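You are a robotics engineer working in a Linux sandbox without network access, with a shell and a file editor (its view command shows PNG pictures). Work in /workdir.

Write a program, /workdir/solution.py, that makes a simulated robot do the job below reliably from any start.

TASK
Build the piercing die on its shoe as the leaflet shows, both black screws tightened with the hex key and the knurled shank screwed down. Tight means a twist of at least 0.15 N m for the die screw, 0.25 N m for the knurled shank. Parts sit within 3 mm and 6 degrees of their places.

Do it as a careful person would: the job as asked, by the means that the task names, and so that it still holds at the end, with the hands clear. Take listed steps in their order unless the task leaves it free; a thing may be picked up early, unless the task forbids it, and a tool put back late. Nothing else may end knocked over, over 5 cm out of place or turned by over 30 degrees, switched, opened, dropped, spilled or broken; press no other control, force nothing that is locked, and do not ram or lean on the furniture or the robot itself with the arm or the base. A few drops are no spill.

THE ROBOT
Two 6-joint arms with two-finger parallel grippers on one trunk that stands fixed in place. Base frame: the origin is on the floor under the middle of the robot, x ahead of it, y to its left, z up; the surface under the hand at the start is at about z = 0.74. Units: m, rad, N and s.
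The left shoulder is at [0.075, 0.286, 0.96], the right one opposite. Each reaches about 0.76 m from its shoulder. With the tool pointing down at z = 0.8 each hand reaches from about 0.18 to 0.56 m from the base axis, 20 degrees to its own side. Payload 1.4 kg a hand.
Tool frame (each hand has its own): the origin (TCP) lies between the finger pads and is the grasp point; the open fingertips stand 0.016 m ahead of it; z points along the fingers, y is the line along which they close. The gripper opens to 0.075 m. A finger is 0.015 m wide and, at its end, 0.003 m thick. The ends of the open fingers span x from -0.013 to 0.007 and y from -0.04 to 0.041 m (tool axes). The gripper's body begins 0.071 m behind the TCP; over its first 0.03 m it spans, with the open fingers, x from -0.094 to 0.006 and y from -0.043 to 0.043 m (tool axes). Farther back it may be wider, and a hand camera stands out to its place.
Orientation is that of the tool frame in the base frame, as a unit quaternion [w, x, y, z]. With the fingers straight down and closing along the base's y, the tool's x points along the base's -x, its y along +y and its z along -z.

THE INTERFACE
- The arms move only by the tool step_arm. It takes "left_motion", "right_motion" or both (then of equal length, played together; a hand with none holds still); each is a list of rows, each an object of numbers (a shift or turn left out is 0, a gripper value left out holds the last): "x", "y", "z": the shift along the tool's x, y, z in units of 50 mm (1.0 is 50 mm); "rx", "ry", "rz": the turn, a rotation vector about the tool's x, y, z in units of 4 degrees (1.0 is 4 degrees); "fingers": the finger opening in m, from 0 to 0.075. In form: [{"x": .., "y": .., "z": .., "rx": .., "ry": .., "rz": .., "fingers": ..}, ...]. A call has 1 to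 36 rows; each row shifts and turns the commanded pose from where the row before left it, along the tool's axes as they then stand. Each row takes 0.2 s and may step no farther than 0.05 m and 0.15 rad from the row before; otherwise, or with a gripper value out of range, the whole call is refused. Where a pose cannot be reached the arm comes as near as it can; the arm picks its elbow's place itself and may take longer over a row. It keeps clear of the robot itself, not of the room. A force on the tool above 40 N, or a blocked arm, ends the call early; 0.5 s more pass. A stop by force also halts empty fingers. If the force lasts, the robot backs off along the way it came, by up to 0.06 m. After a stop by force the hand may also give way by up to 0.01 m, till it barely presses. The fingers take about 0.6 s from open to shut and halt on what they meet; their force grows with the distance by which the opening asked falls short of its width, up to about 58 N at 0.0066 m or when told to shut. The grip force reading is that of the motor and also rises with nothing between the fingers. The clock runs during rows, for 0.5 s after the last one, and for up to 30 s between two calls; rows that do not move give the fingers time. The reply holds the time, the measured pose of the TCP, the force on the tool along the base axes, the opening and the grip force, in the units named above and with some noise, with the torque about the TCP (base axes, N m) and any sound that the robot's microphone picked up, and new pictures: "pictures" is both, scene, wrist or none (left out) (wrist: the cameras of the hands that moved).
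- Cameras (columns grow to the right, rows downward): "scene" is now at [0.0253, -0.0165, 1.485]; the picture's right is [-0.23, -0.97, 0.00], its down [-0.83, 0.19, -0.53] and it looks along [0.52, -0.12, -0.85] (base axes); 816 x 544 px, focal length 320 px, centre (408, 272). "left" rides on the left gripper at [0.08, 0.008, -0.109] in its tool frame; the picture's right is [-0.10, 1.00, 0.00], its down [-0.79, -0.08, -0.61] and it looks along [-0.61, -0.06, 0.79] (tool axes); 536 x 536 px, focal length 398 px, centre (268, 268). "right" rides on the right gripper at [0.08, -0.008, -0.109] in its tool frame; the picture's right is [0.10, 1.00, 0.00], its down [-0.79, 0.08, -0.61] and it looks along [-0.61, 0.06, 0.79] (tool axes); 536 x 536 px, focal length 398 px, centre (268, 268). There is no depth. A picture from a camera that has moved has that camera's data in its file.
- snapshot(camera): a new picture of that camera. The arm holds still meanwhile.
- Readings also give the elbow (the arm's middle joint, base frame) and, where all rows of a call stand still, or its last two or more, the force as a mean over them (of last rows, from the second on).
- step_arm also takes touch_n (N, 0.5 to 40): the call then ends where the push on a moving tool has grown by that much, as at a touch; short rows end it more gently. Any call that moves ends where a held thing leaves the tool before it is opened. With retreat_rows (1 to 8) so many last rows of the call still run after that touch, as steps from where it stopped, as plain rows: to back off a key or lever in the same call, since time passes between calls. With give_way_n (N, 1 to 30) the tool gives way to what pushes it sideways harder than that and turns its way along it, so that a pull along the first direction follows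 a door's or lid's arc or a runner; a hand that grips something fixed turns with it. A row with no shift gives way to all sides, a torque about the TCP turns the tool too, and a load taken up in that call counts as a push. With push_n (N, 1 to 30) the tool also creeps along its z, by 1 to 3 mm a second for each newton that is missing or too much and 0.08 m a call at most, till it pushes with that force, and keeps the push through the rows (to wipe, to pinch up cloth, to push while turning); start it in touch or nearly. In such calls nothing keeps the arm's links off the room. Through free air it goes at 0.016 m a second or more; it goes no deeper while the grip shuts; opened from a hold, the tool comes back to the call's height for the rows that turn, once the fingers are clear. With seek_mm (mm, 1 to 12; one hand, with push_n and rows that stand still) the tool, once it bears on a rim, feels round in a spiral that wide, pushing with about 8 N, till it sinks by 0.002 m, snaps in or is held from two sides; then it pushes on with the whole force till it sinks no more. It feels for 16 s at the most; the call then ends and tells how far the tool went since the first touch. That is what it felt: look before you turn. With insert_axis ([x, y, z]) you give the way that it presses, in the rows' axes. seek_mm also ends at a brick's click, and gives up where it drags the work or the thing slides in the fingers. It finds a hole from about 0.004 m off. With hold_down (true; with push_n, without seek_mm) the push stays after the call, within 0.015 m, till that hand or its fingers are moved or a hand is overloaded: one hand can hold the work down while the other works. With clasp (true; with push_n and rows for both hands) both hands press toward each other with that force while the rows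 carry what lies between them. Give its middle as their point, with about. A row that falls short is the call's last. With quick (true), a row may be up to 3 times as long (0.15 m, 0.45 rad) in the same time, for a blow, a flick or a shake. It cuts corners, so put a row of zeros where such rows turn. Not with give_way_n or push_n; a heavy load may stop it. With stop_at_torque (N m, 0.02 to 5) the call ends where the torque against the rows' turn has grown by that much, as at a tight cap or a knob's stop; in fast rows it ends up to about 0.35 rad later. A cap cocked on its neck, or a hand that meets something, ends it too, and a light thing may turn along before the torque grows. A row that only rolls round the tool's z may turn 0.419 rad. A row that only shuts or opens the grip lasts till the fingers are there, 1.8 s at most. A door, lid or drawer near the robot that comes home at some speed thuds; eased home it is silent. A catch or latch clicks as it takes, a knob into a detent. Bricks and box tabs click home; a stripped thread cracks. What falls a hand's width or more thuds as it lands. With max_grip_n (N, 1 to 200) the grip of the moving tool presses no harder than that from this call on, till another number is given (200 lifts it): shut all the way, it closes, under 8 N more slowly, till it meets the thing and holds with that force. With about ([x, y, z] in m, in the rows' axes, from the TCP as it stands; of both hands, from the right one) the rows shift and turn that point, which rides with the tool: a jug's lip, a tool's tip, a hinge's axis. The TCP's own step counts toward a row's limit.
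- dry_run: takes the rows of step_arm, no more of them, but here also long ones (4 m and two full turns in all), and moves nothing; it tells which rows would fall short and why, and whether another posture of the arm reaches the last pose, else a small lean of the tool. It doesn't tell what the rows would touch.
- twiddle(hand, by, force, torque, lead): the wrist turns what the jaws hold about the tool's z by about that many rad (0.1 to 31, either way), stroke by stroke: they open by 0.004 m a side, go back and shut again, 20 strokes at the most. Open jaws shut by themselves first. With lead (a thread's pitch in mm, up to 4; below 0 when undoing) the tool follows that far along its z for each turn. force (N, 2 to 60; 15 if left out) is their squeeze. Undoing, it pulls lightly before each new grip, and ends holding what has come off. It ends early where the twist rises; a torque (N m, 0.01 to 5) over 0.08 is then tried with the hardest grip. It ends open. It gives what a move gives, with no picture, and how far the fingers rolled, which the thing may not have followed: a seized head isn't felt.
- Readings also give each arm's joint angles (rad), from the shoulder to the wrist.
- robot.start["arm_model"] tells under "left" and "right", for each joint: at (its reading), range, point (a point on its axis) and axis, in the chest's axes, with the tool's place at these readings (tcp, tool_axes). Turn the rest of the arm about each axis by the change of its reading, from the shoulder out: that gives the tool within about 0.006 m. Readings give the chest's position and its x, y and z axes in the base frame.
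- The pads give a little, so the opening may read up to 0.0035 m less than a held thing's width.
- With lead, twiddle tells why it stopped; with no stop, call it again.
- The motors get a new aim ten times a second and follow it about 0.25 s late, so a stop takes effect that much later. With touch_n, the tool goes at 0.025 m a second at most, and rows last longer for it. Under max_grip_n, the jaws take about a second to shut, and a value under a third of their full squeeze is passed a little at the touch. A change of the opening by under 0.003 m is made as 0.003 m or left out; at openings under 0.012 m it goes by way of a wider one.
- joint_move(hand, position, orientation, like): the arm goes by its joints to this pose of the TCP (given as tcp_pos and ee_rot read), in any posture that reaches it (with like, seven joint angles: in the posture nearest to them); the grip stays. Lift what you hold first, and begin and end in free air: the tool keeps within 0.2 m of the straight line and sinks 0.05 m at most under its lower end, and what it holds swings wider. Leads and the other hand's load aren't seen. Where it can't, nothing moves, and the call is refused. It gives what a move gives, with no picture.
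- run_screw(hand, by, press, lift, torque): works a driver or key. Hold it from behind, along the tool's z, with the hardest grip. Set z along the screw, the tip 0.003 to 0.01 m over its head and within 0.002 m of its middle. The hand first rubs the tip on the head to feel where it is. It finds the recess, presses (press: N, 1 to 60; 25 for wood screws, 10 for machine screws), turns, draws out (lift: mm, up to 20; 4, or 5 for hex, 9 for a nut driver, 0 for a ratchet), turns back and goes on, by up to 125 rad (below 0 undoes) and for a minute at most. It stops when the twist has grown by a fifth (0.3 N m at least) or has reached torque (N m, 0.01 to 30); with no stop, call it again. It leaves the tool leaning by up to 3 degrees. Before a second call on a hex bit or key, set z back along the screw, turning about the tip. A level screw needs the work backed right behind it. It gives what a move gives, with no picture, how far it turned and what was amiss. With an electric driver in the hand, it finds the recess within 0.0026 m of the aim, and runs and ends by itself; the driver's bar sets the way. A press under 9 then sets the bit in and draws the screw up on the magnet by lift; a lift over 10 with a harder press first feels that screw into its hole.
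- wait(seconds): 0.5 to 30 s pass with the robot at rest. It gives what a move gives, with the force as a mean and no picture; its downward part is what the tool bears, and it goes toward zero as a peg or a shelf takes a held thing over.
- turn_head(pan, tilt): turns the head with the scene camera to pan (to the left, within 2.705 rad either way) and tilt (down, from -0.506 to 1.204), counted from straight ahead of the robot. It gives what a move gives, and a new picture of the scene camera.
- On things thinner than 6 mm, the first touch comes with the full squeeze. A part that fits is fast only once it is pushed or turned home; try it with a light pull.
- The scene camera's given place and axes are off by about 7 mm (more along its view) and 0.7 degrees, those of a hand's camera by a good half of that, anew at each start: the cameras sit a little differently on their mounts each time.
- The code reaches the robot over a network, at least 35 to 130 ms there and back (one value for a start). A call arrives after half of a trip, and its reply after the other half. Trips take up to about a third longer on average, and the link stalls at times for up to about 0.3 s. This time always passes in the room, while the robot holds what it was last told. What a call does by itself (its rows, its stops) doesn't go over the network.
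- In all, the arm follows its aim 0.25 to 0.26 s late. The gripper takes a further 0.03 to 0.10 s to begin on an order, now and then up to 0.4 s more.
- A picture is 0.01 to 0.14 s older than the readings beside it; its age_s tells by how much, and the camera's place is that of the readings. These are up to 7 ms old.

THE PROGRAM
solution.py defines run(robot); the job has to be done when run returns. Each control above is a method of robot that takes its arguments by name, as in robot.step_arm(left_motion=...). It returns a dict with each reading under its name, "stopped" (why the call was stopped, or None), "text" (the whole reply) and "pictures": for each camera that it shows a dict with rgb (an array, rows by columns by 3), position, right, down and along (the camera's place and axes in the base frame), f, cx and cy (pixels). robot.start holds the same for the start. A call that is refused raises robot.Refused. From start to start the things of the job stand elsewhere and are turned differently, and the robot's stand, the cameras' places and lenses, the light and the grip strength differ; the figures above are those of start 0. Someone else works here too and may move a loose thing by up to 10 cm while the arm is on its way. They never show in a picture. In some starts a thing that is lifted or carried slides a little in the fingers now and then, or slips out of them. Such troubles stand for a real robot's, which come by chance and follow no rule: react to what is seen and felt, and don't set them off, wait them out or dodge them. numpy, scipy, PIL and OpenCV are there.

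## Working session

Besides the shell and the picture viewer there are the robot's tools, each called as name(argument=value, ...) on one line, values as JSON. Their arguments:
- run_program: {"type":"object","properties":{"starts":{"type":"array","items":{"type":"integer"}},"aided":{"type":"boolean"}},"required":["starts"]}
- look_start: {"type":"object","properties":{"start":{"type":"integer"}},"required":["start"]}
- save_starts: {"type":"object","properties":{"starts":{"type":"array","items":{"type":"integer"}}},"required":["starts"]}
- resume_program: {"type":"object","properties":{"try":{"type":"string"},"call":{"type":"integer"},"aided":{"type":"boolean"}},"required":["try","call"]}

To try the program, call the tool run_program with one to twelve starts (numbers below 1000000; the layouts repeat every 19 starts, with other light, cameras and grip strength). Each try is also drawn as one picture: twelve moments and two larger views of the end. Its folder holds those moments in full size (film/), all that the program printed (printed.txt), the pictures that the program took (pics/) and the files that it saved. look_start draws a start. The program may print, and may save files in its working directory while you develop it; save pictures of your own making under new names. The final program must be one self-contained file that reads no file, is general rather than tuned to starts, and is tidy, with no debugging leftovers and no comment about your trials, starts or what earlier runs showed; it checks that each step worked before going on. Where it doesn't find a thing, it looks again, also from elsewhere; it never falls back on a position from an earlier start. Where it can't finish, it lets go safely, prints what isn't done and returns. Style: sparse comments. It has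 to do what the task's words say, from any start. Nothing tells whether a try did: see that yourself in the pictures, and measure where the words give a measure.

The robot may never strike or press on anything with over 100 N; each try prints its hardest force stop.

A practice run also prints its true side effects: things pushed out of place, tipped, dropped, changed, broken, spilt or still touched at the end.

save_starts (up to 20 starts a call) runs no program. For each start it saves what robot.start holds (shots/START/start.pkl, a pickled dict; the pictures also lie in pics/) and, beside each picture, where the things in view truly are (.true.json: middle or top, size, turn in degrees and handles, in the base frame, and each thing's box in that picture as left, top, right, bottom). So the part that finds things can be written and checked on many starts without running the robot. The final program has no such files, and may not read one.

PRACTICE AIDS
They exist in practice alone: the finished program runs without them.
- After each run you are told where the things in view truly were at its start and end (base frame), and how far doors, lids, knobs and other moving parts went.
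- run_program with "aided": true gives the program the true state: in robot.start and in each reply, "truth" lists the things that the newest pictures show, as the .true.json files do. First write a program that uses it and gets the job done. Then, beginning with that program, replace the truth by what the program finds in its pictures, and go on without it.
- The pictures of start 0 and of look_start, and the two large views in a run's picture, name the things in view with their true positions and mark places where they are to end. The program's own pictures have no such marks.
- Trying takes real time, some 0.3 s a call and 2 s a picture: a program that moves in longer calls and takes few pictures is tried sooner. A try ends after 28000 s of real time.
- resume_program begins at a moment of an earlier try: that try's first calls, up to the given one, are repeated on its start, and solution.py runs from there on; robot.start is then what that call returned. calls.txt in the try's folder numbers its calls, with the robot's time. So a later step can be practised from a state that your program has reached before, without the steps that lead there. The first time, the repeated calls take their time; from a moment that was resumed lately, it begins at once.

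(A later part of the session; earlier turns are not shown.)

```bash
cd /workdir && cat src/m5_body.py src/m1_arm.py
```

```text
# ---------------------------------------------------------------- motion

TRUNK = Obstacles([Thing('trunk', np.eye(4))])


def hand_cloud(side):
    """Spheres (x, y, z, radius) that cover one finger, and the rest of the hand."""
    finger = []
    for z in (16, 12, 8, 4, 0, -5, -10, -16, -23, -30, -38, -46, -55):
        low, thick = (np.interp(-z, -FINGER[:, 0], FINGER[:, i]) for i in (1, 2))
        for t in np.linspace(0, 1, 4 if z > -12 else 6):
            finger += [(7 + t * (low - 7), y, z, 0) for y in (0, thick * (1 - 0.4 * t))]
    hand = [(x, y, -70, 14) for x in np.linspace(-81, -6, 5) for y in np.linspace(-33, 33, 5)]
    hand += [(-44, 0, z, 33) for z in range(-105, -200, -22)] + [(-44, 0, z, 44) for z in (-175, -225)]
    hand += [(x, 8 * side, -114, 9) for x in range(0, 80, 15)] + [(88, 8 * side, -114, 17)]
    finger, hand = np.array(finger), np.array(hand, float)
    for spheres in (finger, hand):
        spheres[:, 3] += 0.025 * norm(spheres[:, :3] - (0, 0, 10), axis=1)
    return finger, hand


def apart(a, b):
    """The gap between two sets of spheres."""
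    return (norm(a[:, None, :3] - b[:, :3], axis=2) - a[:, None, 3] - b[:, 3]).min()


def line(A, B, step=12.0):
    change = untwist(inverse(A) @ B)
    count = int(max(norm(change[:3]), 150 * norm(change[3:])) / step) + 1
    return [A @ twist(change * i / count) for i in range(1, count + 1)]


class Body:
    """Moves the arms to true poses, clear of the known things, and takes pictures."""

    def __init__(self, robot):
        self.robot = robot
        self.arms = [Arm(name, robot.start) for name in ('left', 'right')]
        self.clouds = {arm: hand_cloud(arm.side) for arm in self.arms}
        self.things = [Thing('trunk', np.eye(4))]
        self.headroom = 150.0
        self.random = np.random.default_rng(0)
        self.holder, self.held, self.grip, self.clamp, self.doubt = None, None, np.eye(4), 0.0, 1.0
        self.calls = 0  #dbg

    def tr(self, *names): return [(t['name'][-5:], np.array(t['centre']) * 1e3 - BENCH, t['yaw'], t['tilt']) for t in getattr(self, 'truth', []) if any(n in t['name'] for n in names)]  #dbg
    def near(self, t): return min([(np.array(x['centre']) * 1e3 - BENCH - t.middle, x['yaw'], x['tilt']) for x in getattr(self, 'truth', []) if KIND.get(x['name']) == t.kind], key=lambda x: norm(x[0]), default='')  #dbg
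    def others(self, *things):
        return [t for t in self.things if t not in things and t is not self.held]

    def partner(self, arm):
        return self.arms[arm is self.arms[0]]

    def cloud(self, arm, *openings):
        finger, hand = self.clouds[arm]
        fingers = np.vstack([finger + (0, opening / 2, 0, 0) for opening in openings])
        return np.vstack([fingers, fingers * (1, -1, 1, 1), hand])

    def gap(self, cloud, T, obstacles, horizon=30.0):
        points = apply(T, cloud[:, :3])
        free = np.minimum(obstacles.distance(points, horizon + 50), points[:, 2] - self.headroom)
        return min((free - cloud[:, 3]).min(), horizon)

    def berth(self, arm, cloud, T):
        """How far a hand may still go toward the trunk, be it truly or by the readings."""
        def gap(pose):
            return (TRUNK.distance(apply(pose, cloud[:, :3]), 99) - cloud[:, 3]).min()

        true = gap(T) - 7
        return true if true > 33 else min(true, gap(arm.chain(arm.joints_for(T))[6]))

    def raised(self, arm, T, z, inward=0):
        """The pose lifted to z, and drawn toward the shoulder or pushed out as far as the reach asks."""
        outward = unit((T[:3, 3] - arm.base) * (1, 1, 0))
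        for radial in (0, -10, 10, -20, 20, -35, 35, -50, 50, -75, 75, -100, 100, -140, 140):
            pose = shift(*outward * (radial - inward) + UP * max(z - T[2, 3], 0)) @ T
            if arm.margin(pose) > 0:
                return pose
        return T

    def travel(self, arm, goal, fingers=None):
        arm.astray = np.zeros(3)
        for _ in range(3):
            path = self.path(arm, arm.pose, goal, fingers or arm.width)
            if not path:
                raise Trouble(f'the {arm.name} hand has no clear path')
            if not self.follow(arm, *path, fingers=fingers):
                return self.anchor(arm)
            self.slide(arm, self.raised(arm, arm.pose, arm.pose[2, 3] + 15, 15))
            self.anchor(arm)
        raise Trouble(f'the {arm.name} arm is blocked')

    def anchor(self, arm):
        """Names the commanded pose outright where the sum of the rows has strayed from it."""
        lag = untwist(inverse(arm.command) @ arm.reading)
        if norm(lag[:3]) > 2.5 or norm(lag[3:]) > 0.017:
            x, y, z, w = Rotation.from_matrix(arm.command[:3, :3]).as_quat().tolist()
            try:
                self.take(self.robot.joint_move(hand=arm.name, position=((arm.command[:3, 3] + BENCH) / 1000).tolist(),
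                                                orientation=[w, x, y, z], like=list(self.reply[arm.name + '_joint angles'])))
                if norm(lag[:3]) > 5 or norm((arm.command - arm.reading)[:3, 3]) > 4: note('  lag', arm.name, lag[:3], untwist(inverse(arm.command) @ arm.reading)[:3], self.reply['stopped'])  #dbg
            except self.robot.Refused:
                note('  REFUSED', arm.name, lag[:3], sys.exc_info()[1])  #dbg
                if norm(lag[:3]) > 8:
                    arm.command = arm.reading
        if norm((arm.command - arm.reading)[:3, 3]) > 18:
            raise Trouble(f'the {arm.name} hand does not get to its place')

    def path(self, arm, start, goal, opening, detours=200):
        """The lowest clear path between two poses and the speeds along it, or None."""
        cloud, other = self.cloud(arm, opening), self.partner(arm)
        if arm is self.holder:
            cloud = np.vstack([cloud, np.insert(apply(self.grip, self.held.shape.skin), 3, 0, 1)])
        load = [Thing(self.held.kind, other.pose @ self.grip)] if self.holder is other else []
        obstacles, neighbour = Obstacles(self.others() + load), other.skeleton(other.pose)

        def room(T):
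            return min(self.gap(cloud, T, obstacles, 45), self.berth(arm, cloud, T), apart(arm.skeleton(T), neighbour) / 2)

        def better(best, a, b):
            score, path, gaps = 0, [], []
            for T in map(arm.nearest, line(start, a) + arm.arc(a, b) + line(b, goal)):
                path.append(T)
                gaps.append(room(T))
                wanted = min(18, *(gap - 1 + 0.3 * norm(T[:2, 3] - p[:2]) for p, gap in ends))
                score = min(score, (gaps[-1] - wanted) / 4 + min(gaps[-1], 3) - min(wanted, 3))
                if score < best[0]:
                    return best
            return score, path, gaps, [a, b]

        ends, best = [(T[:3, 3], room(T)) for T in (start, goal)], (-np.inf,)
        for inward, z in product((0, 80, 160), (0, 60, 90, 120, 150, 180, 220, 260, 310)):
            if best[0] < 0 and not 0 < z < min(start[2, 3], goal[2, 3]):
                best = better(best, *(self.raised(arm, T, z, inward) for T in (start, goal)))
        for i in range(detours):
            if best[0] < -1.5:
                vias, step = best[3][:], self.random.normal(0, (50, 50, 50, 0.15, 0.15, 0.15)) * self.random.uniform(0.3, 2)
                vias[i % 2] = arm.nearest(shift(*step[:3]) @ vias[i % 2] @ twist(step * (0, 0, 0, 1, 1, 1)))
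                best = better(best, *vias)
        score, path, gaps, _ = best
        if score < -1.5 and detours: note('  tight path', score, arm.name, start[:3, 3], goal[:3, 3], min(gaps))  #dbg
        if min(gaps) > min(0, ends[0][1], gaps[-1]) - 3 and gaps[-1] > -3:
            return path, np.clip(np.array(gaps) * 1.1, 12, 45)

    def take(self, reply):
        for arm in self.arms:
            arm.read(reply)
        self.reply = reply
        self.calls += 1  #dbg
        if reply.get('truth'): self.truth = reply['truth']  #dbg
        return reply

    def send(self, arm, commands, fingers=None, **options):
        """Plays commanded poses, one a row. Returns whether it was stopped."""
        for first in range(0, len(commands), 36):
            rows = []
            for T in commands[first:first + 36]:
                step = untwist(inverse(arm.command) @ T) / np.r_[[50] * 3, [rad(4)] * 3]
                rows.append(dict(zip(('x', 'y', 'z', 'rx', 'ry', 'rz'), step.tolist())))
                arm.command = T
            if fingers is not None:
                arm.opening = float(np.clip(fingers, 0, 75))
                rows[0]['fingers'] = arm.opening / 1000
            reply = self.take(self.robot.step_arm(**{arm.name + '_motion': rows}, **options))
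            stopped = bool(reply['stopped']) or any('out of reach' in key for key in reply)
            if stopped:
                note('  STOP', arm.name, reply['stopped'], [(k, reply[k]) for k in reply if 'reach' in k], arm.force, arm.width)  #dbg
                arm.command = arm.reading
                self.take(self.robot.wait(seconds=0.5))
            if arm is self.holder and arm.width < self.clamp - 3:
                self.held.pose = arm.pose @ self.grip
                lost, self.holder, self.held = self.held, None, None
                raise Lost(lost, 'slipped out of the fingers')
            if stopped:
                return True
        return False

    def follow(self, arm, path, speed=45.0, **options):
        """Goes through true poses at speed mm a row."""
        corners = [arm.command] + [arm.chain(arm.joints_for(T))[6] for T in path]
        steps = [untwist(inverse(A) @ B) for A, B in zip(corners, corners[1:])]
        rows = np.cumsum(np.r_[0, np.array([max(norm(s[:3]), 330 * norm(s[3:]), 1e-6) for s in steps]) / speed])
        count = int(rows[-1]) + 1
        commands = []
        for at in np.interp(np.arange(1, count + 1) / count * rows[-1], rows, range(len(corners))):
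            i = min(int(at), len(steps) - 1)
            commands.append(corners[i] @ twist(steps[i] * (at - i)))
        return self.send(arm, commands, **options)

    def slide(self, arm, goal, speed=12.0, **options):
        return self.follow(arm, line(arm.pose, goal)[1:-1] + [goal], speed, **options)

    def stay(self, arm, rows=1, **options):
        return self.send(arm, [arm.command] * rows, **options)

    def look(self, arm):
        """A picture, taken once the arm has come to rest."""
        for _ in range(6):
            before = arm.q
            self.stay(arm)
            if abs(arm.q - before).max() < 0.004:
                break
        if _ > 1: note('  settle', _, arm.force, arm.torque)  #dbg
        reply = self.robot.snapshot(camera=arm.name)
        self.calls += 1; gather(self, reply)  #dbg
        view = View(reply['pictures'][arm.name], arm)
        view.carries = self.held if arm is self.holder else None
        return view

    def park(self, arm):
        self.travel(arm, arm.around(75 * arm.side, 270, 260))

    def use(self, arm):
        """Gets the other arm out of the way."""
        other = self.partner(arm)
        if other is not self.holder and other.q[0] * other.side < rad(70):
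            self.park(other)

    def approach(self, arm, goal):
        """Takes an empty hand to a pose if there is a clear path."""
        try:
            self.travel(arm, goal, fingers=75)
        except Trouble:
            return False
        return True

    def visit(self, arm, goal):
        self.use(arm)
        return self.approach(arm, goal)

    def aim(self, arm, point, distance, turn, tilt, lean=0.0, row=130):
        """Tool pose from which the camera sees the point above the fingertips; angles in degrees."""
        heading = np.arctan2(*(point - arm.base)[1::-1])
        T = pointing(heading + rad(turn), rad(tilt)) @ rot_x(rad(lean))
        target = apply(T @ arm.eye, distance * unit(np.array([0, row - 268, 398.0])))
        return shift(*point - target) @ T


# ---------------------------------------------------------------- arms

WRIST = np.array([44, 0, 166.3])
UPPER, FORE, CRANK = 264.0, np.hypot(245, 60), np.arctan2(245, 60)
JOINT_AXES = (2, 1, 1, 1, 0, 2)
LINK_MASS = np.array([0, 1.0, 0.8, 0.4, 0, 0.9])
# Slices of a finger along the tool's z: (z, lowest x, thickness). Its straight edge is at x = 7.
FINGER = np.array([(16, -3, 3), (0, -19, 6.5), (-20, -38, 14), (-35, -56, 24), (-45, -76, 33), (-60, -94, 36)])
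# An arm's errors: joint zeros, sag of joints 2 to 5, backlash of joint 1, shoulder pose, camera pose.
ZERO, SAG, LASH, MOUNT, CAMERA = slice(0, 6), slice(6, 10), 10, slice(11, 17), slice(17, 23)
ERROR_MEAN = np.r_[np.zeros(6), rad([0.05, 0.22, 0.4, 1.5]), rad(0.06), 0, 0, 2, 0, rad(-0.55), np.zeros(7)]
ERROR_SPREAD = np.r_[rad([1.8] * 6), rad([0.1, 0.15, 0.4, 0.8]), rad(0.03),
                     5, 5, 5, rad([0.4, 0.4, 0.01]), 5, 5, 5, rad([0.6] * 3)]


class Arm:
    """Kinematics of one arm, with a model of how its true pose differs from its readings."""

    def __init__(self, name, start):
        self.name = name
        self.side = 1 if name == 'left' else -1
        self.base = np.array([60, 300.0 * self.side, 220])
        swing = sorted((2.583 * self.side, -3.019 * self.side))
        self.low = np.array([swing[0], -1.536, 0.45, -1.536, -1.536, -2.059])
        self.high = np.array([swing[1], 2.059, 2.95, 1.536, 1.536, 2.059])
        self.slack, self.astray = 0.0, np.zeros(3)
        self.set_error(ERROR_MEAN)
        self.q = self.wood = None
        self.read(start)
        self.command = self.reading
        self.opening = self.width
        self.mount = inverse(self.reading) @ camera_frame(start['pictures'][name])

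    def set_error(self, error):
        """Also ties the true poses to the arm's real footing, by taking the readings as right straight ahead."""
        self.error, ahead = error, self.around(0, 360, 100)
        true = self.true_chain(self.solve(ahead), 0)[6]
        self.footing = flat(*ahead[:2, 3], -error[0]) @ shift(*-true[:2, 3])

    def read(self, reply):
        w, x, y, z = reply[self.name + '_ee_rot']
        self.reading = frame(Rotation.from_quat([x, y, z, w]).as_matrix(),
                             1000 * np.array(reply[self.name + '_tcp_pos']) - BENCH)
        self.force = np.array(reply[self.name + '_contact_force'])
        self.torque = np.array(reply[self.name + '_ft_torque'])
        self.width = 1000 * reply[self.name + '_gripper_width']
        q = self.solve(self.reading)
        if self.q is not None:
            self.slack = np.clip(self.slack - (q[0] - self.q[0]) / ERROR_MEAN[LASH], -1, 1)
        self.q = q

    def chain(self, q):
        """Frames of the six joints and of the tool."""
        frames = [shift(*self.base) @ rot_z(q[0])]
        for step in (shift(20) @ rot_y(q[1]), shift(z=UPPER) @ rot_y(q[2] - np.pi / 2),
                     shift(245, 0, 60) @ rot_y(q[3] - np.pi / 2), shift(z=-74) @ rot_x(q[4]),
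                     rot_z(q[5]), DOWN @ shift(*WRIST)):
            frames.append(frames[-1] @ step)
        return np.array(frames)

    def solve(self, T, straightest=0.0):
        """Joint angles for one pose or many; the arm is stretched toward those that are too far."""
        x, y, z = np.moveaxis(T[..., :3, 3] - T[..., :3, :3] @ WRIST - self.base, -1, 0)
        swing = np.arctan2(y, x)
        R = np.moveaxis(T[..., :3, :3] * (-1, 1, -1), (-2, -1), (0, 1))
        out, across = np.cos(swing) * R[0] + np.sin(swing) * R[1], np.cos(swing) * R[1] - np.sin(swing) * R[0]
        pitch = np.arctan2(out[2], R[2, 2])
        r, z = np.hypot(x, y) - 20 + 74 * np.sin(pitch), z + 74 * np.cos(pitch)
        bend = np.arccos(np.clip((r * r + z * z - UPPER ** 2 - FORE ** 2) / (2 * UPPER * FORE), -1, np.cos(straightest)))
        shoulder = np.arctan2(r, z) - np.arctan2(FORE * np.sin(bend), UPPER + FORE * np.cos(bend))
        elbow = bend - CRANK + np.pi / 2
        return np.stack([swing, shoulder, elbow, pitch - shoulder - elbow + np.pi,
                         np.arcsin(np.clip(-across[2], -1, 1)), np.arctan2(across[0], across[1])], -1)

    def load(self, q):
        """Gravity's torque on each joint in N m."""
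        F = self.chain(q)
        p = F[:, :3, 3]
        centres = np.array([p[0], (p[1] + p[2]) / 2, (p[2] + p[3]) / 2, p[4], p[4], p[5] - 46 * F[5, :3, 2]])
        mass = np.cumsum(LINK_MASS[::-1])[::-1]
        lever = np.cumsum((centres * LINK_MASS[:, None])[::-1], 0)[::-1] - mass[:, None] * p[:6]
        axes = F[range(6), :3, JOINT_AXES]
        return 0.0098 * (lever[:, 0] * axes[:, 1] - lever[:, 1] * axes[:, 0])

    def deflection(self, load, slack):
        d = self.error[ZERO].copy()
        d[1:5] += self.error[SAG] * load[1:5]
        d[0] += self.error[LASH] * slack
        return d

    def stand(self):
        return shift(*self.base + self.astray) @ twist(self.error[MOUNT]) @ shift(*-self.base)

    def true_chain(self, q, slack):
        return self.stand() @ self.chain(q + self.deflection(self.load(q), slack))

    @property
    def pose(self):
        return self.true_chain(self.q, self.slack)[6]

    @property
    def eye(self):
        """The camera's pose in the tool frame."""
        return self.mount @ twist(self.error[CAMERA])

    def joints_for(self, T):
        """The joint readings at which the tool is truly at T, or as near as they and the real joints allow."""
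        straightest = self.low[2] + CRANK - np.pi / 2
        real = self.chain(np.clip(self.solve(self.footing @ T, straightest), self.low, self.high))[6]
        q = self.solve(inverse(self.footing @ self.stand()) @ real, straightest + self.error[2])
        return np.clip(q - self.deflection(self.load(q - self.deflection(self.load(q), 0)), 0), self.low, self.high)

    def nearest(self, T):
        return T if self.margin(T) >= 0 else self.true_chain(self.joints_for(T), 0)[6]

    def margin(self, T):
        """How far the joints stay from their limits at one pose or many: in rad, or in dm of reach."""
        q = self.solve(np.array([inverse(self.stand()) @ T, self.footing @ T]))
        q[0] -= self.error[ZERO]
        room = np.minimum(q - self.low, self.high - q).min(0)
        return np.minimum(room.min(-1), room[..., 2] * (0.27 + 0.64 * abs(room[..., 2])))

    def camera_jacobian(self, q, slack):
        """The camera's pose, and its motion in its own frame for a change of each error."""
        F = self.true_chain(q, slack)
        camera = F[6] @ self.eye
        back = inverse(camera)
        joints = np.array([adjoint(back @ F[i])[:, 3 + JOINT_AXES[i]] for i in range(6)]).T
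        return camera, np.c_[joints, joints[:, 1:5] * self.load(q)[1:5], joints[:, 0] * slack,
                             adjoint(back @ shift(*self.base)), np.eye(6)]

    def skeleton(self, T):
        """Spheres (x, y, z, radius) that cover the arm at a tool pose."""
        F = self.chain(self.solve(T))
        knots = np.vstack([F[1:3, :3, 3], apply(F[2], (60, 0, 60)), F[3:5, :3, 3],
                           apply(F[6], [(88, 0, -114), (-44, 0, -70), (-5, 0, 0)])])
        columns = (*knots.T, (76, 82, 72, 68, 62, 20, 58, 38))
        return np.transpose([np.interp(np.arange(0, 7.1, 0.2), range(8), column) for column in columns])

    def around(self, swing, radius, z, tilt=0.0, roll=0.0):
        """Tool pose in cylinder coordinates about the shoulder; angles in degrees."""
        return (flat(*self.base[:2], rad(swing)) @ shift(radius, 0, z) @ rot_y(-rad(tilt))
                @ rot_z(rad(roll)) @ DOWN)

    def arc(self, A, B):
        """Poses from A to B that swing about the shoulder and turn each wrist joint evenly."""
        ends = []
        for T in (A, B):
            q = self.solve(T)
            local = apply(rot_z(-q[0]), T[:3, 3] - self.base)
            ends.append(np.r_[local, q[0], q[1] + q[2] + q[3] - np.pi, q[4], q[5]])
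        change = ends[1] - ends[0]
        count = int(max(norm(change[:3]) + 500 * abs(change[3]), 300 * abs(change[3:]).sum()) / 25) + 1
        path = []
        for t in np.arange(1, count + 1) / count:
            x, y, z, swing, pitch, lean, roll = ends[0] + t * change
            path.append(shift(*self.base) @ rot_z(swing) @ shift(x, y, z) @ rot_y(pitch) @ rot_x(lean)
                        @ rot_z(roll) @ DOWN)
        return path
```

```bash
cd /workdir && cat src/m6_survey.py src/m9_main.py; cat dev/s.sh dev/sec.sh dev/x_common.py dev/x_f.py
```

```text
# ---------------------------------------------------------------- getting to know the bench

class Surveyor(Body):
    """Finds the things on the bench and keeps track of them."""

    @property
    def key(self):
        return next((t for t in self.things if t.kind == 'key'), None)

    def find_fixtures(self):
        for arm in self.arms:
            self.park(arm)
        for pan in (0, -0.35, 0.35, -0.7, 0.7):
            scene = View(self.take(self.robot.turn_head(pan=pan, tilt=1.0))['pictures']['scene'])
            found = [Overview(scene).find(kind) for kind in ('shoe', 'rack', 'key', 'leaflet')]
            if all(found):
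                self.scene = scene
                self.shoe, self.rack, _, self.leaflet = found
                self.things += found
                return
        raise Trouble('the shoe, the rack, the key and the leaflet were not all found')

    def calibrate(self):
        fixtures = [self.shoe, self.rack]
        self.calibration = calibration = Calibration(self.arms, fixtures)
        obstacles = Obstacles(self.things)
        self.views = []
        for arm in self.arms:
            cloud, choices = self.cloud(arm, 75), []
            for thing in fixtures * 2000:
                T = self.aim(arm, apply(thing.pose, UP * 25), *self.random.uniform((230, -100, -30, -30), (520, 100, 45, 30)))
                if T[0, 3] > 200 and arm.margin(T) > 0.1 and self.gap(cloud, T, obstacles, 60) > 25:
                    choices.append((T, thing, arm.joints_for(T), inverse(T @ arm.eye) @ thing.pose))
                    if len(choices) > 100:
                        break
            note(arm.name, 'choices', len(choices))  #dbg
            views, good = [], 0
            while choices and good < 9 and len(views) < 14:
                T, thing, _, _ = choices.pop(np.argmax([calibration.gain(arm, *c[1:], good) for c in choices]))
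                if not self.visit(arm, T):
                    continue
                views.append(self.look(arm))
                LOG.append(('cal', arm.name, thing.kind, views[-1].rgb, arm.q, arm.slack, arm.width))  #dbg
                if calibration.add(views[-1], thing, self.others(thing)) is not None:
                    calibration.solve()
                    good += 1
            if len(views) > 3 and (tips := find_fingertips(views)) is not None:
                calibration.tips.append((views[0], tips))
            self.views += views
            self.park(arm)
        calibration.solve(3)
        for arm in self.arms: e = arm.error; note(arm.name, np.degrees(e[:11]), e[11:14], np.degrees(e[14:16]), e[17:20], np.degrees(e[20:]))  #dbg
        note('resid', np.median(abs(np.array(calibration.residuals)), 0), [np.r_[t.pose[:2, 3], yaw_of(t.pose) * 57.3] for t in fixtures])  #dbg

    def map_bench(self):
        """Sets the scene picture right by the calibrated shoe and rack, and finds the rest of the fixed things."""
        overview = Overview(self.scene)
        seen, true = [], []
        for thing in (self.shoe, self.rack):
            pose = overview.find(thing.kind).pose
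            pose = Fit([self.scene], thing, pose, sliding(thing, pose, 4, 0.04), (), (3, 2, 2)).pose
            corners = thing.shape.solids[0].section(thing.shape.solids[0].half[2])
            seen.append(self.scene.project(apply(pose, corners)))
            true.append(apply(thing.pose, corners))
        seen, true, first = np.vstack(seen), np.vstack(true), self.scene.pose
        spread = np.r_[[15] * 3, [0.03] * 3]

        def misses(x):
            self.scene.pose = first @ twist(x * spread)
            return np.r_[(self.scene.project(true) - seen).ravel() / 1.5, x]

        misses(least_squares(misses, np.zeros(6)).x)
        overview = Overview(self.scene)
        self.bench = overview.bench().astype(float)
        self.bench[self.bench[:, 0] > self.bench[:, 0].mean(), 0] -= 45  # posts stand on its back edge
        for thing in (self.key, self.leaflet):
            thing.pose = (overview.find(thing.kind) or thing).pose
        self.key.pose = flat(*self.key.pose[:2, 3], yaw_of(self.shoe.pose), 6)
        self.stand = Thing('stand', shift(z=-6) @ self.key.pose)
        self.things.append(self.stand)

    def on_bench(self, points, inset):
        outline = self.bench.astype(np.float32)
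        return np.array([cv2.pointPolygonTest(outline, (float(p[0]), float(p[1])), True) > inset for p in points])

    def sweep(self, points, times=1.5, arms=None):
        """Takes pictures till each point has been seen some times, from near and from different sides."""
        obstacles = Obstacles(self.others())
        choices, worth, rays = [], [], []
        for arm in arms or self.arms:
            cloud = self.cloud(arm, 75)
            for point in points[self.random.integers(len(points), size=min(500, 150 + 5 * len(points)))]:
                T = self.aim(arm, point, *self.random.uniform((200, -80, -25, -15), (440, 80, 35, 15)))
                if arm.margin(T) > 0.05 and self.gap(cloud, T, obstacles) > 15:
                    camera = T @ arm.eye
                    local = apply(inverse(camera), points)
                    u, v = (local[:, :2] / np.maximum(local[:, 2:], 1) * 398).T
                    clear = (abs(u) < 235) & (v > -235) & ((v < -75) | (abs(u) < 70) & (v < 100))
                    clear &= ~obstacles.hidden(points, camera[:3, 3])
                    choices.append((arm, T))
                    rays.append(unit(camera[:3, 3] - points))
                    worth.append(clear * np.clip(4 * rays[-1][:, 2] - 1.6, 0, 1)
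                                 * np.interp(norm(local, axis=1), (200, 380, 520), (1, 0.8, 0)))
        worth, rays = np.array(worth), np.array(rays)
        need, chosen = np.full(len(points), float(times)), []
        while choices and len(chosen) < 36:
            gains = (worth * np.minimum(need, 1)).sum(1)
            best = gains.argmax()
            if gains[best] < 0.1 + len(points) / 160:
                break
            chosen.append(choices[best])
            need = np.maximum(need - worth[best], 0)
            worth = worth * np.where(((rays * rays[best]).sum(2) > 0.94) & (worth[best] > 0.3), 0.15, 1)
            worth[best] = 0
        views = []
        for arm, T in sorted(chosen, key=lambda c: (c[0].side, c[0].solve(c[1])[0])):
            if self.visit(arm, T):
                views.append(self.look(arm))
                LOG.append(('pic', arm.name, 'sweep', views[-1].rgb, arm.q, arm.slack, arm.width))  #dbg
        note('sweep', len(points), len(views), (need > 0.5).sum(), (need >= times).sum())  #dbg
        return views

    def locate_key(self):
        around = apply(self.stand.pose, [(x, y, z) for x, z in ((-35, 126), (35, 126), (-40, 20), (40, 20)) for y in (-20, 20)])
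        views = self.sweep(around, 2.5)
        others = self.others(self.key, self.stand)
        evidence = [Evidence(view, self.bench, others) for view in views]
        for thing, span in ((self.key, 32), (self.stand, 16)):
            guess = Guess(thing.kind, thing.pose, evidence, others).search(span, rad(8))
            pose = guess.thing.pose
            fit = Fit(views, thing, pose, sliding(thing, pose, 3, 0.05, 1), others)
            note(thing.kind, guess.quality, guess.cover, fit.share, pose[:3, 3] - thing.pose[:3, 3], fit.pose[:3, 3], yaw_of(fit.pose) * 57.3)  #dbg
            self.stand.pose = flat(*fit.pose[:2, 3], yaw_of(self.shoe.pose))
            thing.pose = fit.pose
            others.append(thing)
        self.home = Seat(self.key.pose, [self.stand], 25)
        for view in views: shot(self, view, 'key', self.key, self.stand, half=200)  #dbg
        return views

    def locate_leaflet(self, views):
        face = LEAN @ shift(z=148.5) @ rot_y(-np.pi / 2)
        card = Thing('card', self.leaflet.pose @ shift(-5) @ face)
        fit = Fit(views, card, card.pose, sliding(card, card.pose, 6, 0.03, 1), self.others(self.leaflet), (10, 6, 4, 2, 2))
        note('leaflet', fit.share, fit.count, fit.moved)  #dbg
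        self.leaflet.pose = (fit.pose if fit.share > 0.3 else card.pose) @ inverse(face)

    def fixed(self):
        return [t for t in self.things if t.firm or t.kind == 'key']

    def take_stock(self):
        views = self.locate_key() + self.sweep(self.bench_points())
        for view in self.views:
            view.update()
        self.locate_leaflet(self.views + views)
        self.identify(self.views + views, np.r_[self.bench.min(0), self.bench.max(0)], (None,))
        for _ in range(2):
            if self.missing():
                self.search(self.shoe.middle, np.inf, 0)
        self.headroom = 0.0

    def missing(self):
        return Counter(PARTS) - Counter(t.kind for t in self.things)

    def identify(self, views, box, supports):
        evidence = [Evidence(view, self.bench, self.things) for view in views]
        self.things += [g.thing for g in recognise(self.missing(), evidence, self.things, box, supports)]

    def search(self, centre, radius, doubt):
        """Looks around a point for the missing parts, and for those that were thought to lie within doubt of it."""
        self.things = [t for t in self.things if t in self.fixed() or norm((t.middle - centre)[:2]) >= doubt]
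        supports = [t for t in self.things if t.top and norm((t.middle - centre)[:2]) < radius + 100]
        points = np.vstack([self.bench_points(), *(apply(t.pose, t.shape.skin[-16:] * (0.7, 0.7, 0)) + UP * 35 for t in supports)])
        headroom, self.headroom = self.headroom, max(self.headroom, 75)
        views = self.sweep(points[norm((points - centre)[:, :2], axis=1) < radius + 30], 2.2)
        self.headroom = headroom
        box = np.r_[np.maximum(self.bench.min(0), centre[:2] - radius - 60), np.minimum(self.bench.max(0), centre[:2] + radius + 60)]
        self.identify(views, box, (None, *supports))

    def find_again(self, thing):
        self.things.remove(thing)
        for radius, doubt in ((130, 130), (300, 130), (np.inf, 0), (np.inf, np.inf)):
            self.search(thing.middle, radius, doubt)
            if not self.missing():
                return

    def bench_points(self):
        """Places on the bench within reach and in front of the leaflet."""
        grid = np.mgrid[150:1000:30, -1100:1100:30, 15:16].reshape(3, -1).T.astype(float)
        reach = np.min([norm(grid[:, :2] - arm.base[:2], axis=1) for arm in self.arms], 0)
        return grid[self.on_bench(grid, 15) & (reach < 700) & (Obstacles(self.things).distance(grid) > 3)]


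def run(robot):
    builder = Builder(robot)
    for stage in (builder.build, builder.withdraw):
        try:
            stage()
        except (Trouble, Lost, robot.Refused) as trouble:
            print(f'Stopped: {trouble}.')
    print('Not done: ' + '; '.join(job[0] for job in builder.jobs) + '.' if builder.jobs else 'The die is built.')
#!/bin/bash
# s.sh RUNGLOB : events only
for d in /workdir/runs/$1; do echo "#### $(basename $d)"; sed 's/array//g; s/np.float64//g; s/  */ /g' $d/notes.txt | awk '/^== state/{s=$3" "$5" "$6} /PECK|DOUBT|LOST|TROUBLE|GAVE|REFUSED|STOP|tight path -[1-9][0-9]/{ if ($0 !~ /torque grew/) {k=$1; if (s!=ps){printf "\n[%s]", s; ps=s; pk=""; pl=""}; if (k=="PECK") printf "+"; else if ($0==pl) printf "*"; else {sub(/ the /," "); printf " %s;", substr($0,1,'${2:-50}')}; if (k!="PECK") pl=$0; pk=k}}' | cut -c1-${3:-330}; echo; done | grep -v '^$'
#!/bin/bash
# sec.sh RUN state [grep -v] [head] [skip] [width]
f=$(ls -d /workdir/runs/$1 | tail -1)/notes.txt
awk "/^== state $2( |\$)/{f=1} f" $f | sed 's/array//g; s/np.float64//g; s/  */ /g; s/\[ /[/g; s/ \]/]/g; s/hand out of reach, approached as far as the arm can//' | grep -v "sight\| part \|overview${3:+\|$3}" | cut -c1-${6:-170} | tail -n +${5:-1} | head -${4:-40}


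import sys,types
_m=types.ModuleType('lib');_m.__dict__.update(globals());sys.modules['lib']=_m
for _c in list(globals().values()):
    if isinstance(_c,type) and _c.__module__=='<run_path>': _c.__module__='lib'
KIND={'guide pillar':'pillar','dowel pin':'pin','die button':'button','die spring':'spring','punch':'punch','die screw':'screw','guide bush':'bush','punch plate':'plate','die block':'block','knurled shank':'shank','red hex key':'key','leaflet':'leaflet'}
def finish(b,extra=None):
    st={k:v for k,v in b.robot.start.items() if k!='pictures'}
    st['pictures']={k:{a:c for a,c in v.items() if a!='rgb'} for k,v in b.robot.start['pictures'].items()}
    pickle.dump(dict(start=st,log=LOG,err=[a.error for a in b.arms],things=[(t.kind,t.pose) for t in b.things],sight=[(s[0].name,s[1],s[2],s[3].kind,s[4],s[5]) for s in b.calibration.sightings],tips=[(v.arm.name,p) for v,p in b.calibration.tips],scene=(b.scene.rgb,b.scene.f,b.scene.pose),truth=getattr(b,'alltruth',None),extra=extra,bench=getattr(b,'bench',None)),open('log.pkl','wb'))
def gather(b,r):
    if not hasattr(b,'alltruth'): b.alltruth={}
    if r.get('truth'): b.truth=r['truth']
    for t in r.get('truth') or []: b.alltruth[(t['name'],tuple(np.round(t['centre'],2)))]=t
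def snap(b,arm,tag=''):
    r=b.robot.snapshot(camera=arm.name);gather(b,r);v=View(r['pictures'][arm.name],arm)
    LOG.append(('pic',arm.name,tag,v.rgb,arm.q,arm.slack,arm.width));return v
def shot(b,v,tag,*things,half=110):
    import copy
    b.shots=getattr(b,'shots',0)+1
    if not os.path.exists('shots'): os.mkdir('shots')
    im=np.clip((v.rgb[:,:,::-1]/255.)**.8*255,0,255).astype(np.uint8);s=360/half/2
    c=np.clip(v.project(things[0].middle).astype(int),half,536-half)
    im=cv2.resize(im[c[1]-half:c[1]+half,c[0]-half:c[0]+half],(360,360),interpolation=cv2.INTER_CUBIC)
    for t,col in zip(things,[(0,255,0),(0,255,255),(255,0,255),(255,255,0)]):
        P=edge_points(v,t,t.pose,[o for o in b.things if o is not t and o.kind!=t.kind or norm(o.middle-t.middle)>20])[0]
        for p in v.project(apply(t.pose,P)): cv2.circle(im,tuple(np.round(((p-c+half+.5)*s-.5)*8).astype(int).tolist()),6,col,-1,cv2.LINE_AA,3)
    cv2.putText(im,f'{b.calls} {tag} {things[0].kind}',(3,14),0,.5,(255,255,255),1,cv2.LINE_AA)
    cv2.imwrite(f'shots/{b.calls:04d}_{b.shots:03d}_{tag}.png',im)
    pickle.dump(dict(view=v,tag=tag,things=things,all=b.things,held=b.held,grip=b.grip,bench=b.bench),open(f'shots/{b.calls:04d}_{b.shots:03d}_{tag}.pkl','wb'))
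def save(b,tag=''):
    st={k:v for k,v in b.__dict__.items() if k not in('robot','reply','views','truth')}
    pickle.dump(st,open(f'state{b.calls}.pkl','wb'));note('== state',b.calls,tag)
Stance.skew=0.0
def restore(cls,robot,f):
    b=cls.__new__(cls);b.__dict__.update(pickle.load(open('/workdir/runs/'+f,'rb')));b.robot=robot;b.views=[];b.__dict__.setdefault('holder',None);b.__dict__.setdefault('doubt',1.0);b.clouds={a:hand_cloud(a.side) for a in b.arms}
    for t in b.things: t.shape=SHAPES[t.kind]
    b.home=Seat(b.home.pose,[b.stand],25)
    for a in b.arms: a.__dict__.setdefault("astray",np.zeros(3));a.set_error(a.error)
    return b
def bye(b):
    for a in b.arms: b.park(a)
    b.robot.turn_head(pan=2.6,tilt=-0.4)


def tr(b,*names):
    return [(t['name'][:9],np.array(t['centre'])*1e3-BENCH,t['yaw'],t['tilt']) for t in getattr(b,'truth',[]) if any(n in t['name'] for n in names)]
def watch(b,arm,point,dist=170,tilt=(10,45)):
    obstacles=Obstacles(b.others());cloud=b.cloud(arm,75);best=None
    for _ in range(400):
        x=b.random.uniform((dist,-60,tilt[0],-10),(dist+120,60,tilt[1],10));T=b.aim(arm,point,*x)
        if arm.margin(T)>.05 and b.gap(cloud,T,obstacles)>15 and not Obstacles(b.others(b.key)).hidden(point[None],(T@arm.eye)[:3,3])[0]:
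            c=x[0]+abs(x[1])
            if best is None or c<best[0]: best=(c,T)
    return best[1]

def run(robot):
    R='@RESUME@'
    if R: b=restore(Builder,robot,R)
    else: b=Builder(robot)
    t0=time.time()
    try:
        b.build()
    except (Trouble,Lost) as e:
        print('GAVE UP',e,b.jobs[0][0]);note('GAVE UP',e);save(b)
    b.withdraw()
    b.robot.turn_head(pan=2.6,tilt=-0.4)
    print('calls',b.calls,'real',round(time.time()-t0),'cpu',round(time.process_time()),'MB',__import__('resource').getrusage(0).ru_maxrss//1000)
```

```bash
cd /workdir && dev/sec.sh 059_start32 497 'host\|vantages' 40; echo ......; dev/sec.sh 059_start49 1210 'host\|vantages' 70; echo ......; dev/sec.sh 059_start24 728 'host\|vantages' 40
```

```text
== state 497 
 wide 0.68 272 0.86 264
 track 3 0.86 264 [-0.66 4.65 -1.62] slip [0.47 -0.11 4.43 0.08 1.78 0.08] arm [-0.63 3.92 0.6] [0.44 0.37 0.43]
 held [-0.53 -0.12 4.47] 1.7 
 settle 2 [-0.9 1.1 -1.1] [0. 0.01 0.04]
 wide 0.77 251 0.9 242
 track 3 0.9 242 [3.69 -5.45 -0.91] slip [-0.81 0.07 2.03 0.12 0.77 -0.01] arm [2.66 -1.31 -0.31] [0.43 0.37 0.45]
 wide 0.75 254 0.82 258
 track 3 0.82 258 [-3.64 5.4 0.21] slip [-0.72 0.1 0.96 0.08 0.22 0.09] arm [-0.85 3.62 -0.23] [0.44 0.36 0.43]
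 steady [-0.57 0.43 -0.23]
 wide 0.84 267 0.84 266
 track 3 0.84 267 [-0.77 -0.02 0.48] slip [-0.01 -0.04 0.03 0.05 0.29 0.08] arm [-1.61 3.88 0.24] [0.44 0.37 0.43]
 held [-1.55 -0.03 6.32] 2.49 
 head [536.5 16.14 53.5] 0.0 (([-10.5 , 0.86, 0.]), 166.0, 0)
 miss [0.49 0.77 0.54]
 miss [-0.33 -0.19 -1.17]
 in [0.14 1.09 -1.45] [-8.1 -2. 1.6]
 wound 125.71 Tz 0.04 [] F [-2.7 -7. -0.1] off [-1.03 0.09 -0.]
 wide 0.85 267 0.89 267
 track 3 0.89 267 [-1.02 4.5 -0.72] slip [0.05 0.06 0.49 0.09 -1.05 0.13] arm [-1.34 3.61 -0.74] [0.44 0.36 0.44]
 held [-1.44 -0.02 6.55] 1.88 
 head [536.5 16.14 53.5] 0.32 (([-10.5 , 0.86, 0.31]), 122.0, 0)
 miss [0.57 0.64 -0.38]
 miss [0.49 0.5 -0.89]
 in [1.83 0.86 -2.93] [-1.2 0.2 2.6]
 wound 126.13 Tz 0.06 [] F [-2.4 -4.9 1.2] off [1.5 0.95 3.01]
 wide 0.85 274 0.84 274
 track 3 0.85 274 [-0.82 2.41 0.43] slip [0.56 -0. 0.45 0.09 0.51 0.01] arm [-1.48 3.26 0.62] [0.45 0.36 0.43]
 held [-1.11 -0.01 6.86] 2.19 
 head [536.5 16.14 53.5] 0.63 (([-10.5 , 0.86, 0.63]), 122.0, 0)
 miss [-0.95 0.19 -1.69]
 miss [0.78 -0.71 0.04]
 miss [0.15 -0.15 -1.77]
 in [-0.77 0.93 -2.13] [-0.7 -0.3 1.]
 wound 125.57 Tz 0.07 [] F [-4.5 -5.9 0.7] off [-2.14 0.79 -1.21]
 wide 0.86 274 0.87 274
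 track 3 0.86 274 [-1.12 3.87 0.67] slip [0.11 0.08 0.72 0.05 -0.76 -0.04] arm [-1.59 3.15 0.68] [0.45 0.36 0.42]
 held [-1.03 0.04 7.23] 1.75 
 head [536.5 16.14 53.5] 0.95 (([-10.5 , 0.86, 0.95]), 8.0, 0)
 miss [-0.82 0.21 -0.14]
......
== state 1210 
 lag right [4.18 1.85 0.26] [6.5 0.31 0.21] None
 wide 0.88 169 0.88 171
 track 3 0.88 169 [0.18 1.09 -3.01] slip [-0.1 -0.1 -0.28 -0.05 0.12 0.24] arm [-0.95 1.67 -0.24] [2.2 1.57 1.59]
 miss [0.04 -0.09 -0.58]
 down 11.74 4.71 [3.4 -2.27] F [-0.9 1.3 4.7] 0.2
 wide 0.84 158 0.88 157
 track 3 0.88 157 [0.63 1.26 -0.59] slip [-0.04 -0.03 -0.27 0.08 0.5 0.01] arm [-0.04 2.32 -0.97] [2.25 1.57 1.75]
 foot [6.31 -4.2 -7.02]
 PECK 0.0 0.0 inf
 wide 0.83 164 0.87 164
 track 3 0.87 164 [0.21 1.07 -1.21] slip [-0.07 -0.35 -0.58 0.04 0.66 -0.01] arm [0.76 2.55 -2.45] [2.06 1.57 1.58]
 miss [1.9 -1.46 1.26]
 miss [1.03 -0.96 -0.4]
 miss [0.14 -0.27 -2.65]
 down 10.5 1.79 [4.27 -3.65] F [-1.2 0.7 5.6] -0.1
 wide 0.83 150 0.85 150
 track 3 0.85 150 [0.37 1.7 -0.41] slip [0.51 0.2 -0.34 0.08 0.48 0.] arm [1.35 3.44 -2.72] [2.08 1.57 1.75]
 foot [6.99 -4.89 -8.5]
 PECK -0.0 0.0 inf
 wide 0.85 162 0.86 162
 track 3 0.85 162 [0.58 0.05 -1.19] slip [0.08 -0.13 -0.26 0.03 -0.24 0.03] arm [1.96 3.6 -3.91] [2.02 0.87 1.03]
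 miss [1.24 -0.86 -0.03]
 miss [1.21 -0.87 -1.13]
 miss [-0.47 -0.14 -2.16]
 down 9.33 3.2 [0.88 -1.95] F [0.3 0.5 3.9] -0.4
 wide 0.85 143 0.84 143
 track 3 0.85 143 [-1.5 0.19 -0.02] slip [0.27 0.07 -0.28 0.09 0.03 -0.05] arm [0.6 3.57 -3.87] [2.08 0.69 1.75]
 foot [2.2 -1.83 -9.31]
 down 8.58 -1 [4.42 -4.62] F [-0.9 1.4 5.7] 2.8
 PECK -0.41 1.75 8.58
 wide 0.91 154 0.92 153
 track 3 0.91 154 [-1.69 0.32 -1.29] slip [0.29 0.11 -0.23 0.07 0.13 -0.03] arm [-0.96 3.57 -5.09] [2.02 0.66 0.97]
 miss [-0.44 0.17 -0.97]
 down 6.7 -1 [3.35 -3.4] F [-4. 3.3 4.7] 0.5
 wide 0.89 148 0.88 148
 track 3 0.89 148 [0.84 0.48 0.67] slip [0.19 -0.05 0.03 0.04 0.19 0.01] arm [-0. 3.84 -4.32] [2.08 0.99 1.75]
 foot [5.16 -3.31 -10.5]
 down 8.74 -1 [6.47 -5.62] F [3.5 -1.5 4.6] 2.3
 PECK -1.72 0.52 8.74
 wide 0.75 153 0.75 153
 wide 0.78 152 0.77 152
 wide 0.68 155 0.76 152
 wide 0.59 160 0.65 154
 track 3 0.75 153 [-3.12 0.03 -0.79] slip [0.19 -0.2 -0.56 0. -0.47 0.03] arm [-3.09 4.04 -5.12] [1.97 0.88 0.86]
 miss [1.57 -0.59 1.01]
 miss [0.74 -0.23 -1.94]
 down 7.73 2.01 [2.21 -2.55] F [-4.6 3.2 4.9] 0.6
 wide 0.91 148 0.93 148
 track 3 0.91 148 [0.61 0.82 0.43] slip [0.36 0.15 -0.08 0.08 0.36 -0.04] arm [-2.31 4.36 -4.55] [2.07 1.58 1.75]
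 foot [5.79 -4.95 -10.57]
 PECK -1.31 -1.23 inf
 wide 0.68 158 0.77 158
 wide 0.8 159 0.85 160
 wide 0.68 164 0.78 157
 wide 0.52 168 0.65 161
 track 3 0.77 158 [1.44 -0.29 0.34] slip [-0.3 -0.26 -0.14 -0.01 -0.6 0.09] arm [-1.06 4.7 -4.32] [2.07 1.57 1.6]
 miss [0.43 -0.27 -0.52]
 down 8.37 2.29 [2.57 -2.88] F [-6.2 4.9 5.3] 1.1
 wide 0.87 148 0.87 147
 track 3 0.87 148 [1.91 1.58 0.48] slip [0.29 0.15 -0.07 0.07 0.43 0.01] arm [1. 5.71 -3.76] [2.07 0.71 1.75]
 foot [6.57 -3.46 -10.04]
 PECK 0.41 -1.75 inf
 wide 0.83 156 0.83 156
 track 3 0.83 156 [-0.28 -0.27 -0.76] slip [0.04 -0.34 -0.34 0.01 -0.62 0.01] arm [0.74 5.95 -4.51] [2.02 0.7 0.95]
 miss [0.61 -0.07 -2.07]
 down 6.64 1.2 [1.2 -1.42] F [-0.1 0. 4.1] -0.5
 wide 0.81 143 0.82 143
 track 3 0.81 143 [0.01 0.93 0.49] slip [0.25 0.14 -0.34 0.02 0.15 0.1] arm [0.73 6.44 -4.] [2.08 1.57 1.75]
 foot [5.21 -2.07 -9.92]
......
== state 728 
 wide 0.72 151 0.74 151
 wide 0.76 151 0.76 151
 wide 0.71 150 0.72 153
 wide 0.55 159 0.76 153
 track 2 0.72 151 [-0.19 -0.99 -0.67] slip [-0.59 -0. 0.9 -0.14 -0.11 0.04] arm [0.01 -1.54 -0.21] [0.49 0.32 0.44]
 held [2.16 0.37 2.47] 5.52 
 wide 0.81 157 0.79 156
 track 2 0.81 157 [-1.03 3.34 -0.34] slip [-0.11 -0.1 0.27 -0.03 0.22 0.09] arm [-0.89 1.75 -0.4] [0.63 0.27 0.5]
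 wide 0.79 145 0.79 145
 track 2 0.79 145 [-1.19 -1.45 -0.22] slip [0.13 -0.12 -0.01 -0.18 -0.29 -0.09] arm [-1.96 0.08 -0.62] [1.24 1.47 0.65]
 steady [-1.11 0.71 -0.62]
 wide 0.79 141 0.79 141
 track 2 0.79 141 [1.92 -1.11 0.53] slip [-0.12 -0.2 0.14 -0.19 0.03 -0.12] arm [0.02 -1.08 -0.02] [0.42 0.32 0.45]
 held [2.1 0.09 2.71] 5.55 
 head [388.28 -80.97 53.5] 0.0 (([1.72, -6.03, 0.]), 131.0, 0)
 miss [-1.16 -0.56 -0.69]
 miss [2.01 0.3 -0.2]
 miss [0.16 0.14 -1.59]
 in [0.04 -0.04 -4.2] [0.2 -0.1 2.3]
 wound 125.81 Tz 0.07 [] F [-3.9 -2.7 -1.3] off [-1.29 -0.94 0.36]
 wide 0.81 150 0.79 150
 track 2 0.81 150 [1.7 -2.16 0.6] slip [0.06 -0.05 -0.15 -0.03 0.15 -0.06] arm [0.56 -1.24 -0.1] [0.41 0.31 0.43]
 held [2.12 0.06 2.62] 5.46 
 head [388.28 -80.97 53.5] 0.32 (([1.72, -6.03, 0.31]), 7.0, 0)
 miss [-0.38 0.5 -0.46]
 in [0.38 0.34 -5.81] [0.9 0.2 3.3]
 wound 125.34 Tz 0.08 [] F [-2.3 -1.6 0.5] off [-1.16 -3.37 1.12]
 wide 0.8 147 0.8 147
 track 2 0.8 147 [0.68 -2.12 -0.27] slip [-0.15 0.04 0.23 0.03 -0.04 0.01] arm [-0.43 -1.56 -0.77] [0.42 0.32 0.43]
 held [2.03 0.09 2.76] 5.49 
 head [388.28 -80.97 53.5] 0.63 (([1.72, -6.03, 0.63]), -113.0, 0)
 miss [-0.31 0.21 -0.92]
 in [-0.18 -0.58 -4.88] [0.2 0.9 -0.6]
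 wound 125.55 Tz 0.08 [] F [-4.4 -2.9 -2.8] off [-1.93 -1.52 0.17]
 wide 0.6 143 0.73 137
 wide 0.78 139 0.78 139
 wide 0.73 146 0.75 136
 wide 0.43 153 0.55 146
 track 2 0.73 137 [0.6 4.53 -0.4] slip [0.14 0.01 1.15 0.14 -5.65 -0.06] arm [-0.13 -0.72 -0.47] [0.52 0.33 0.46]
```

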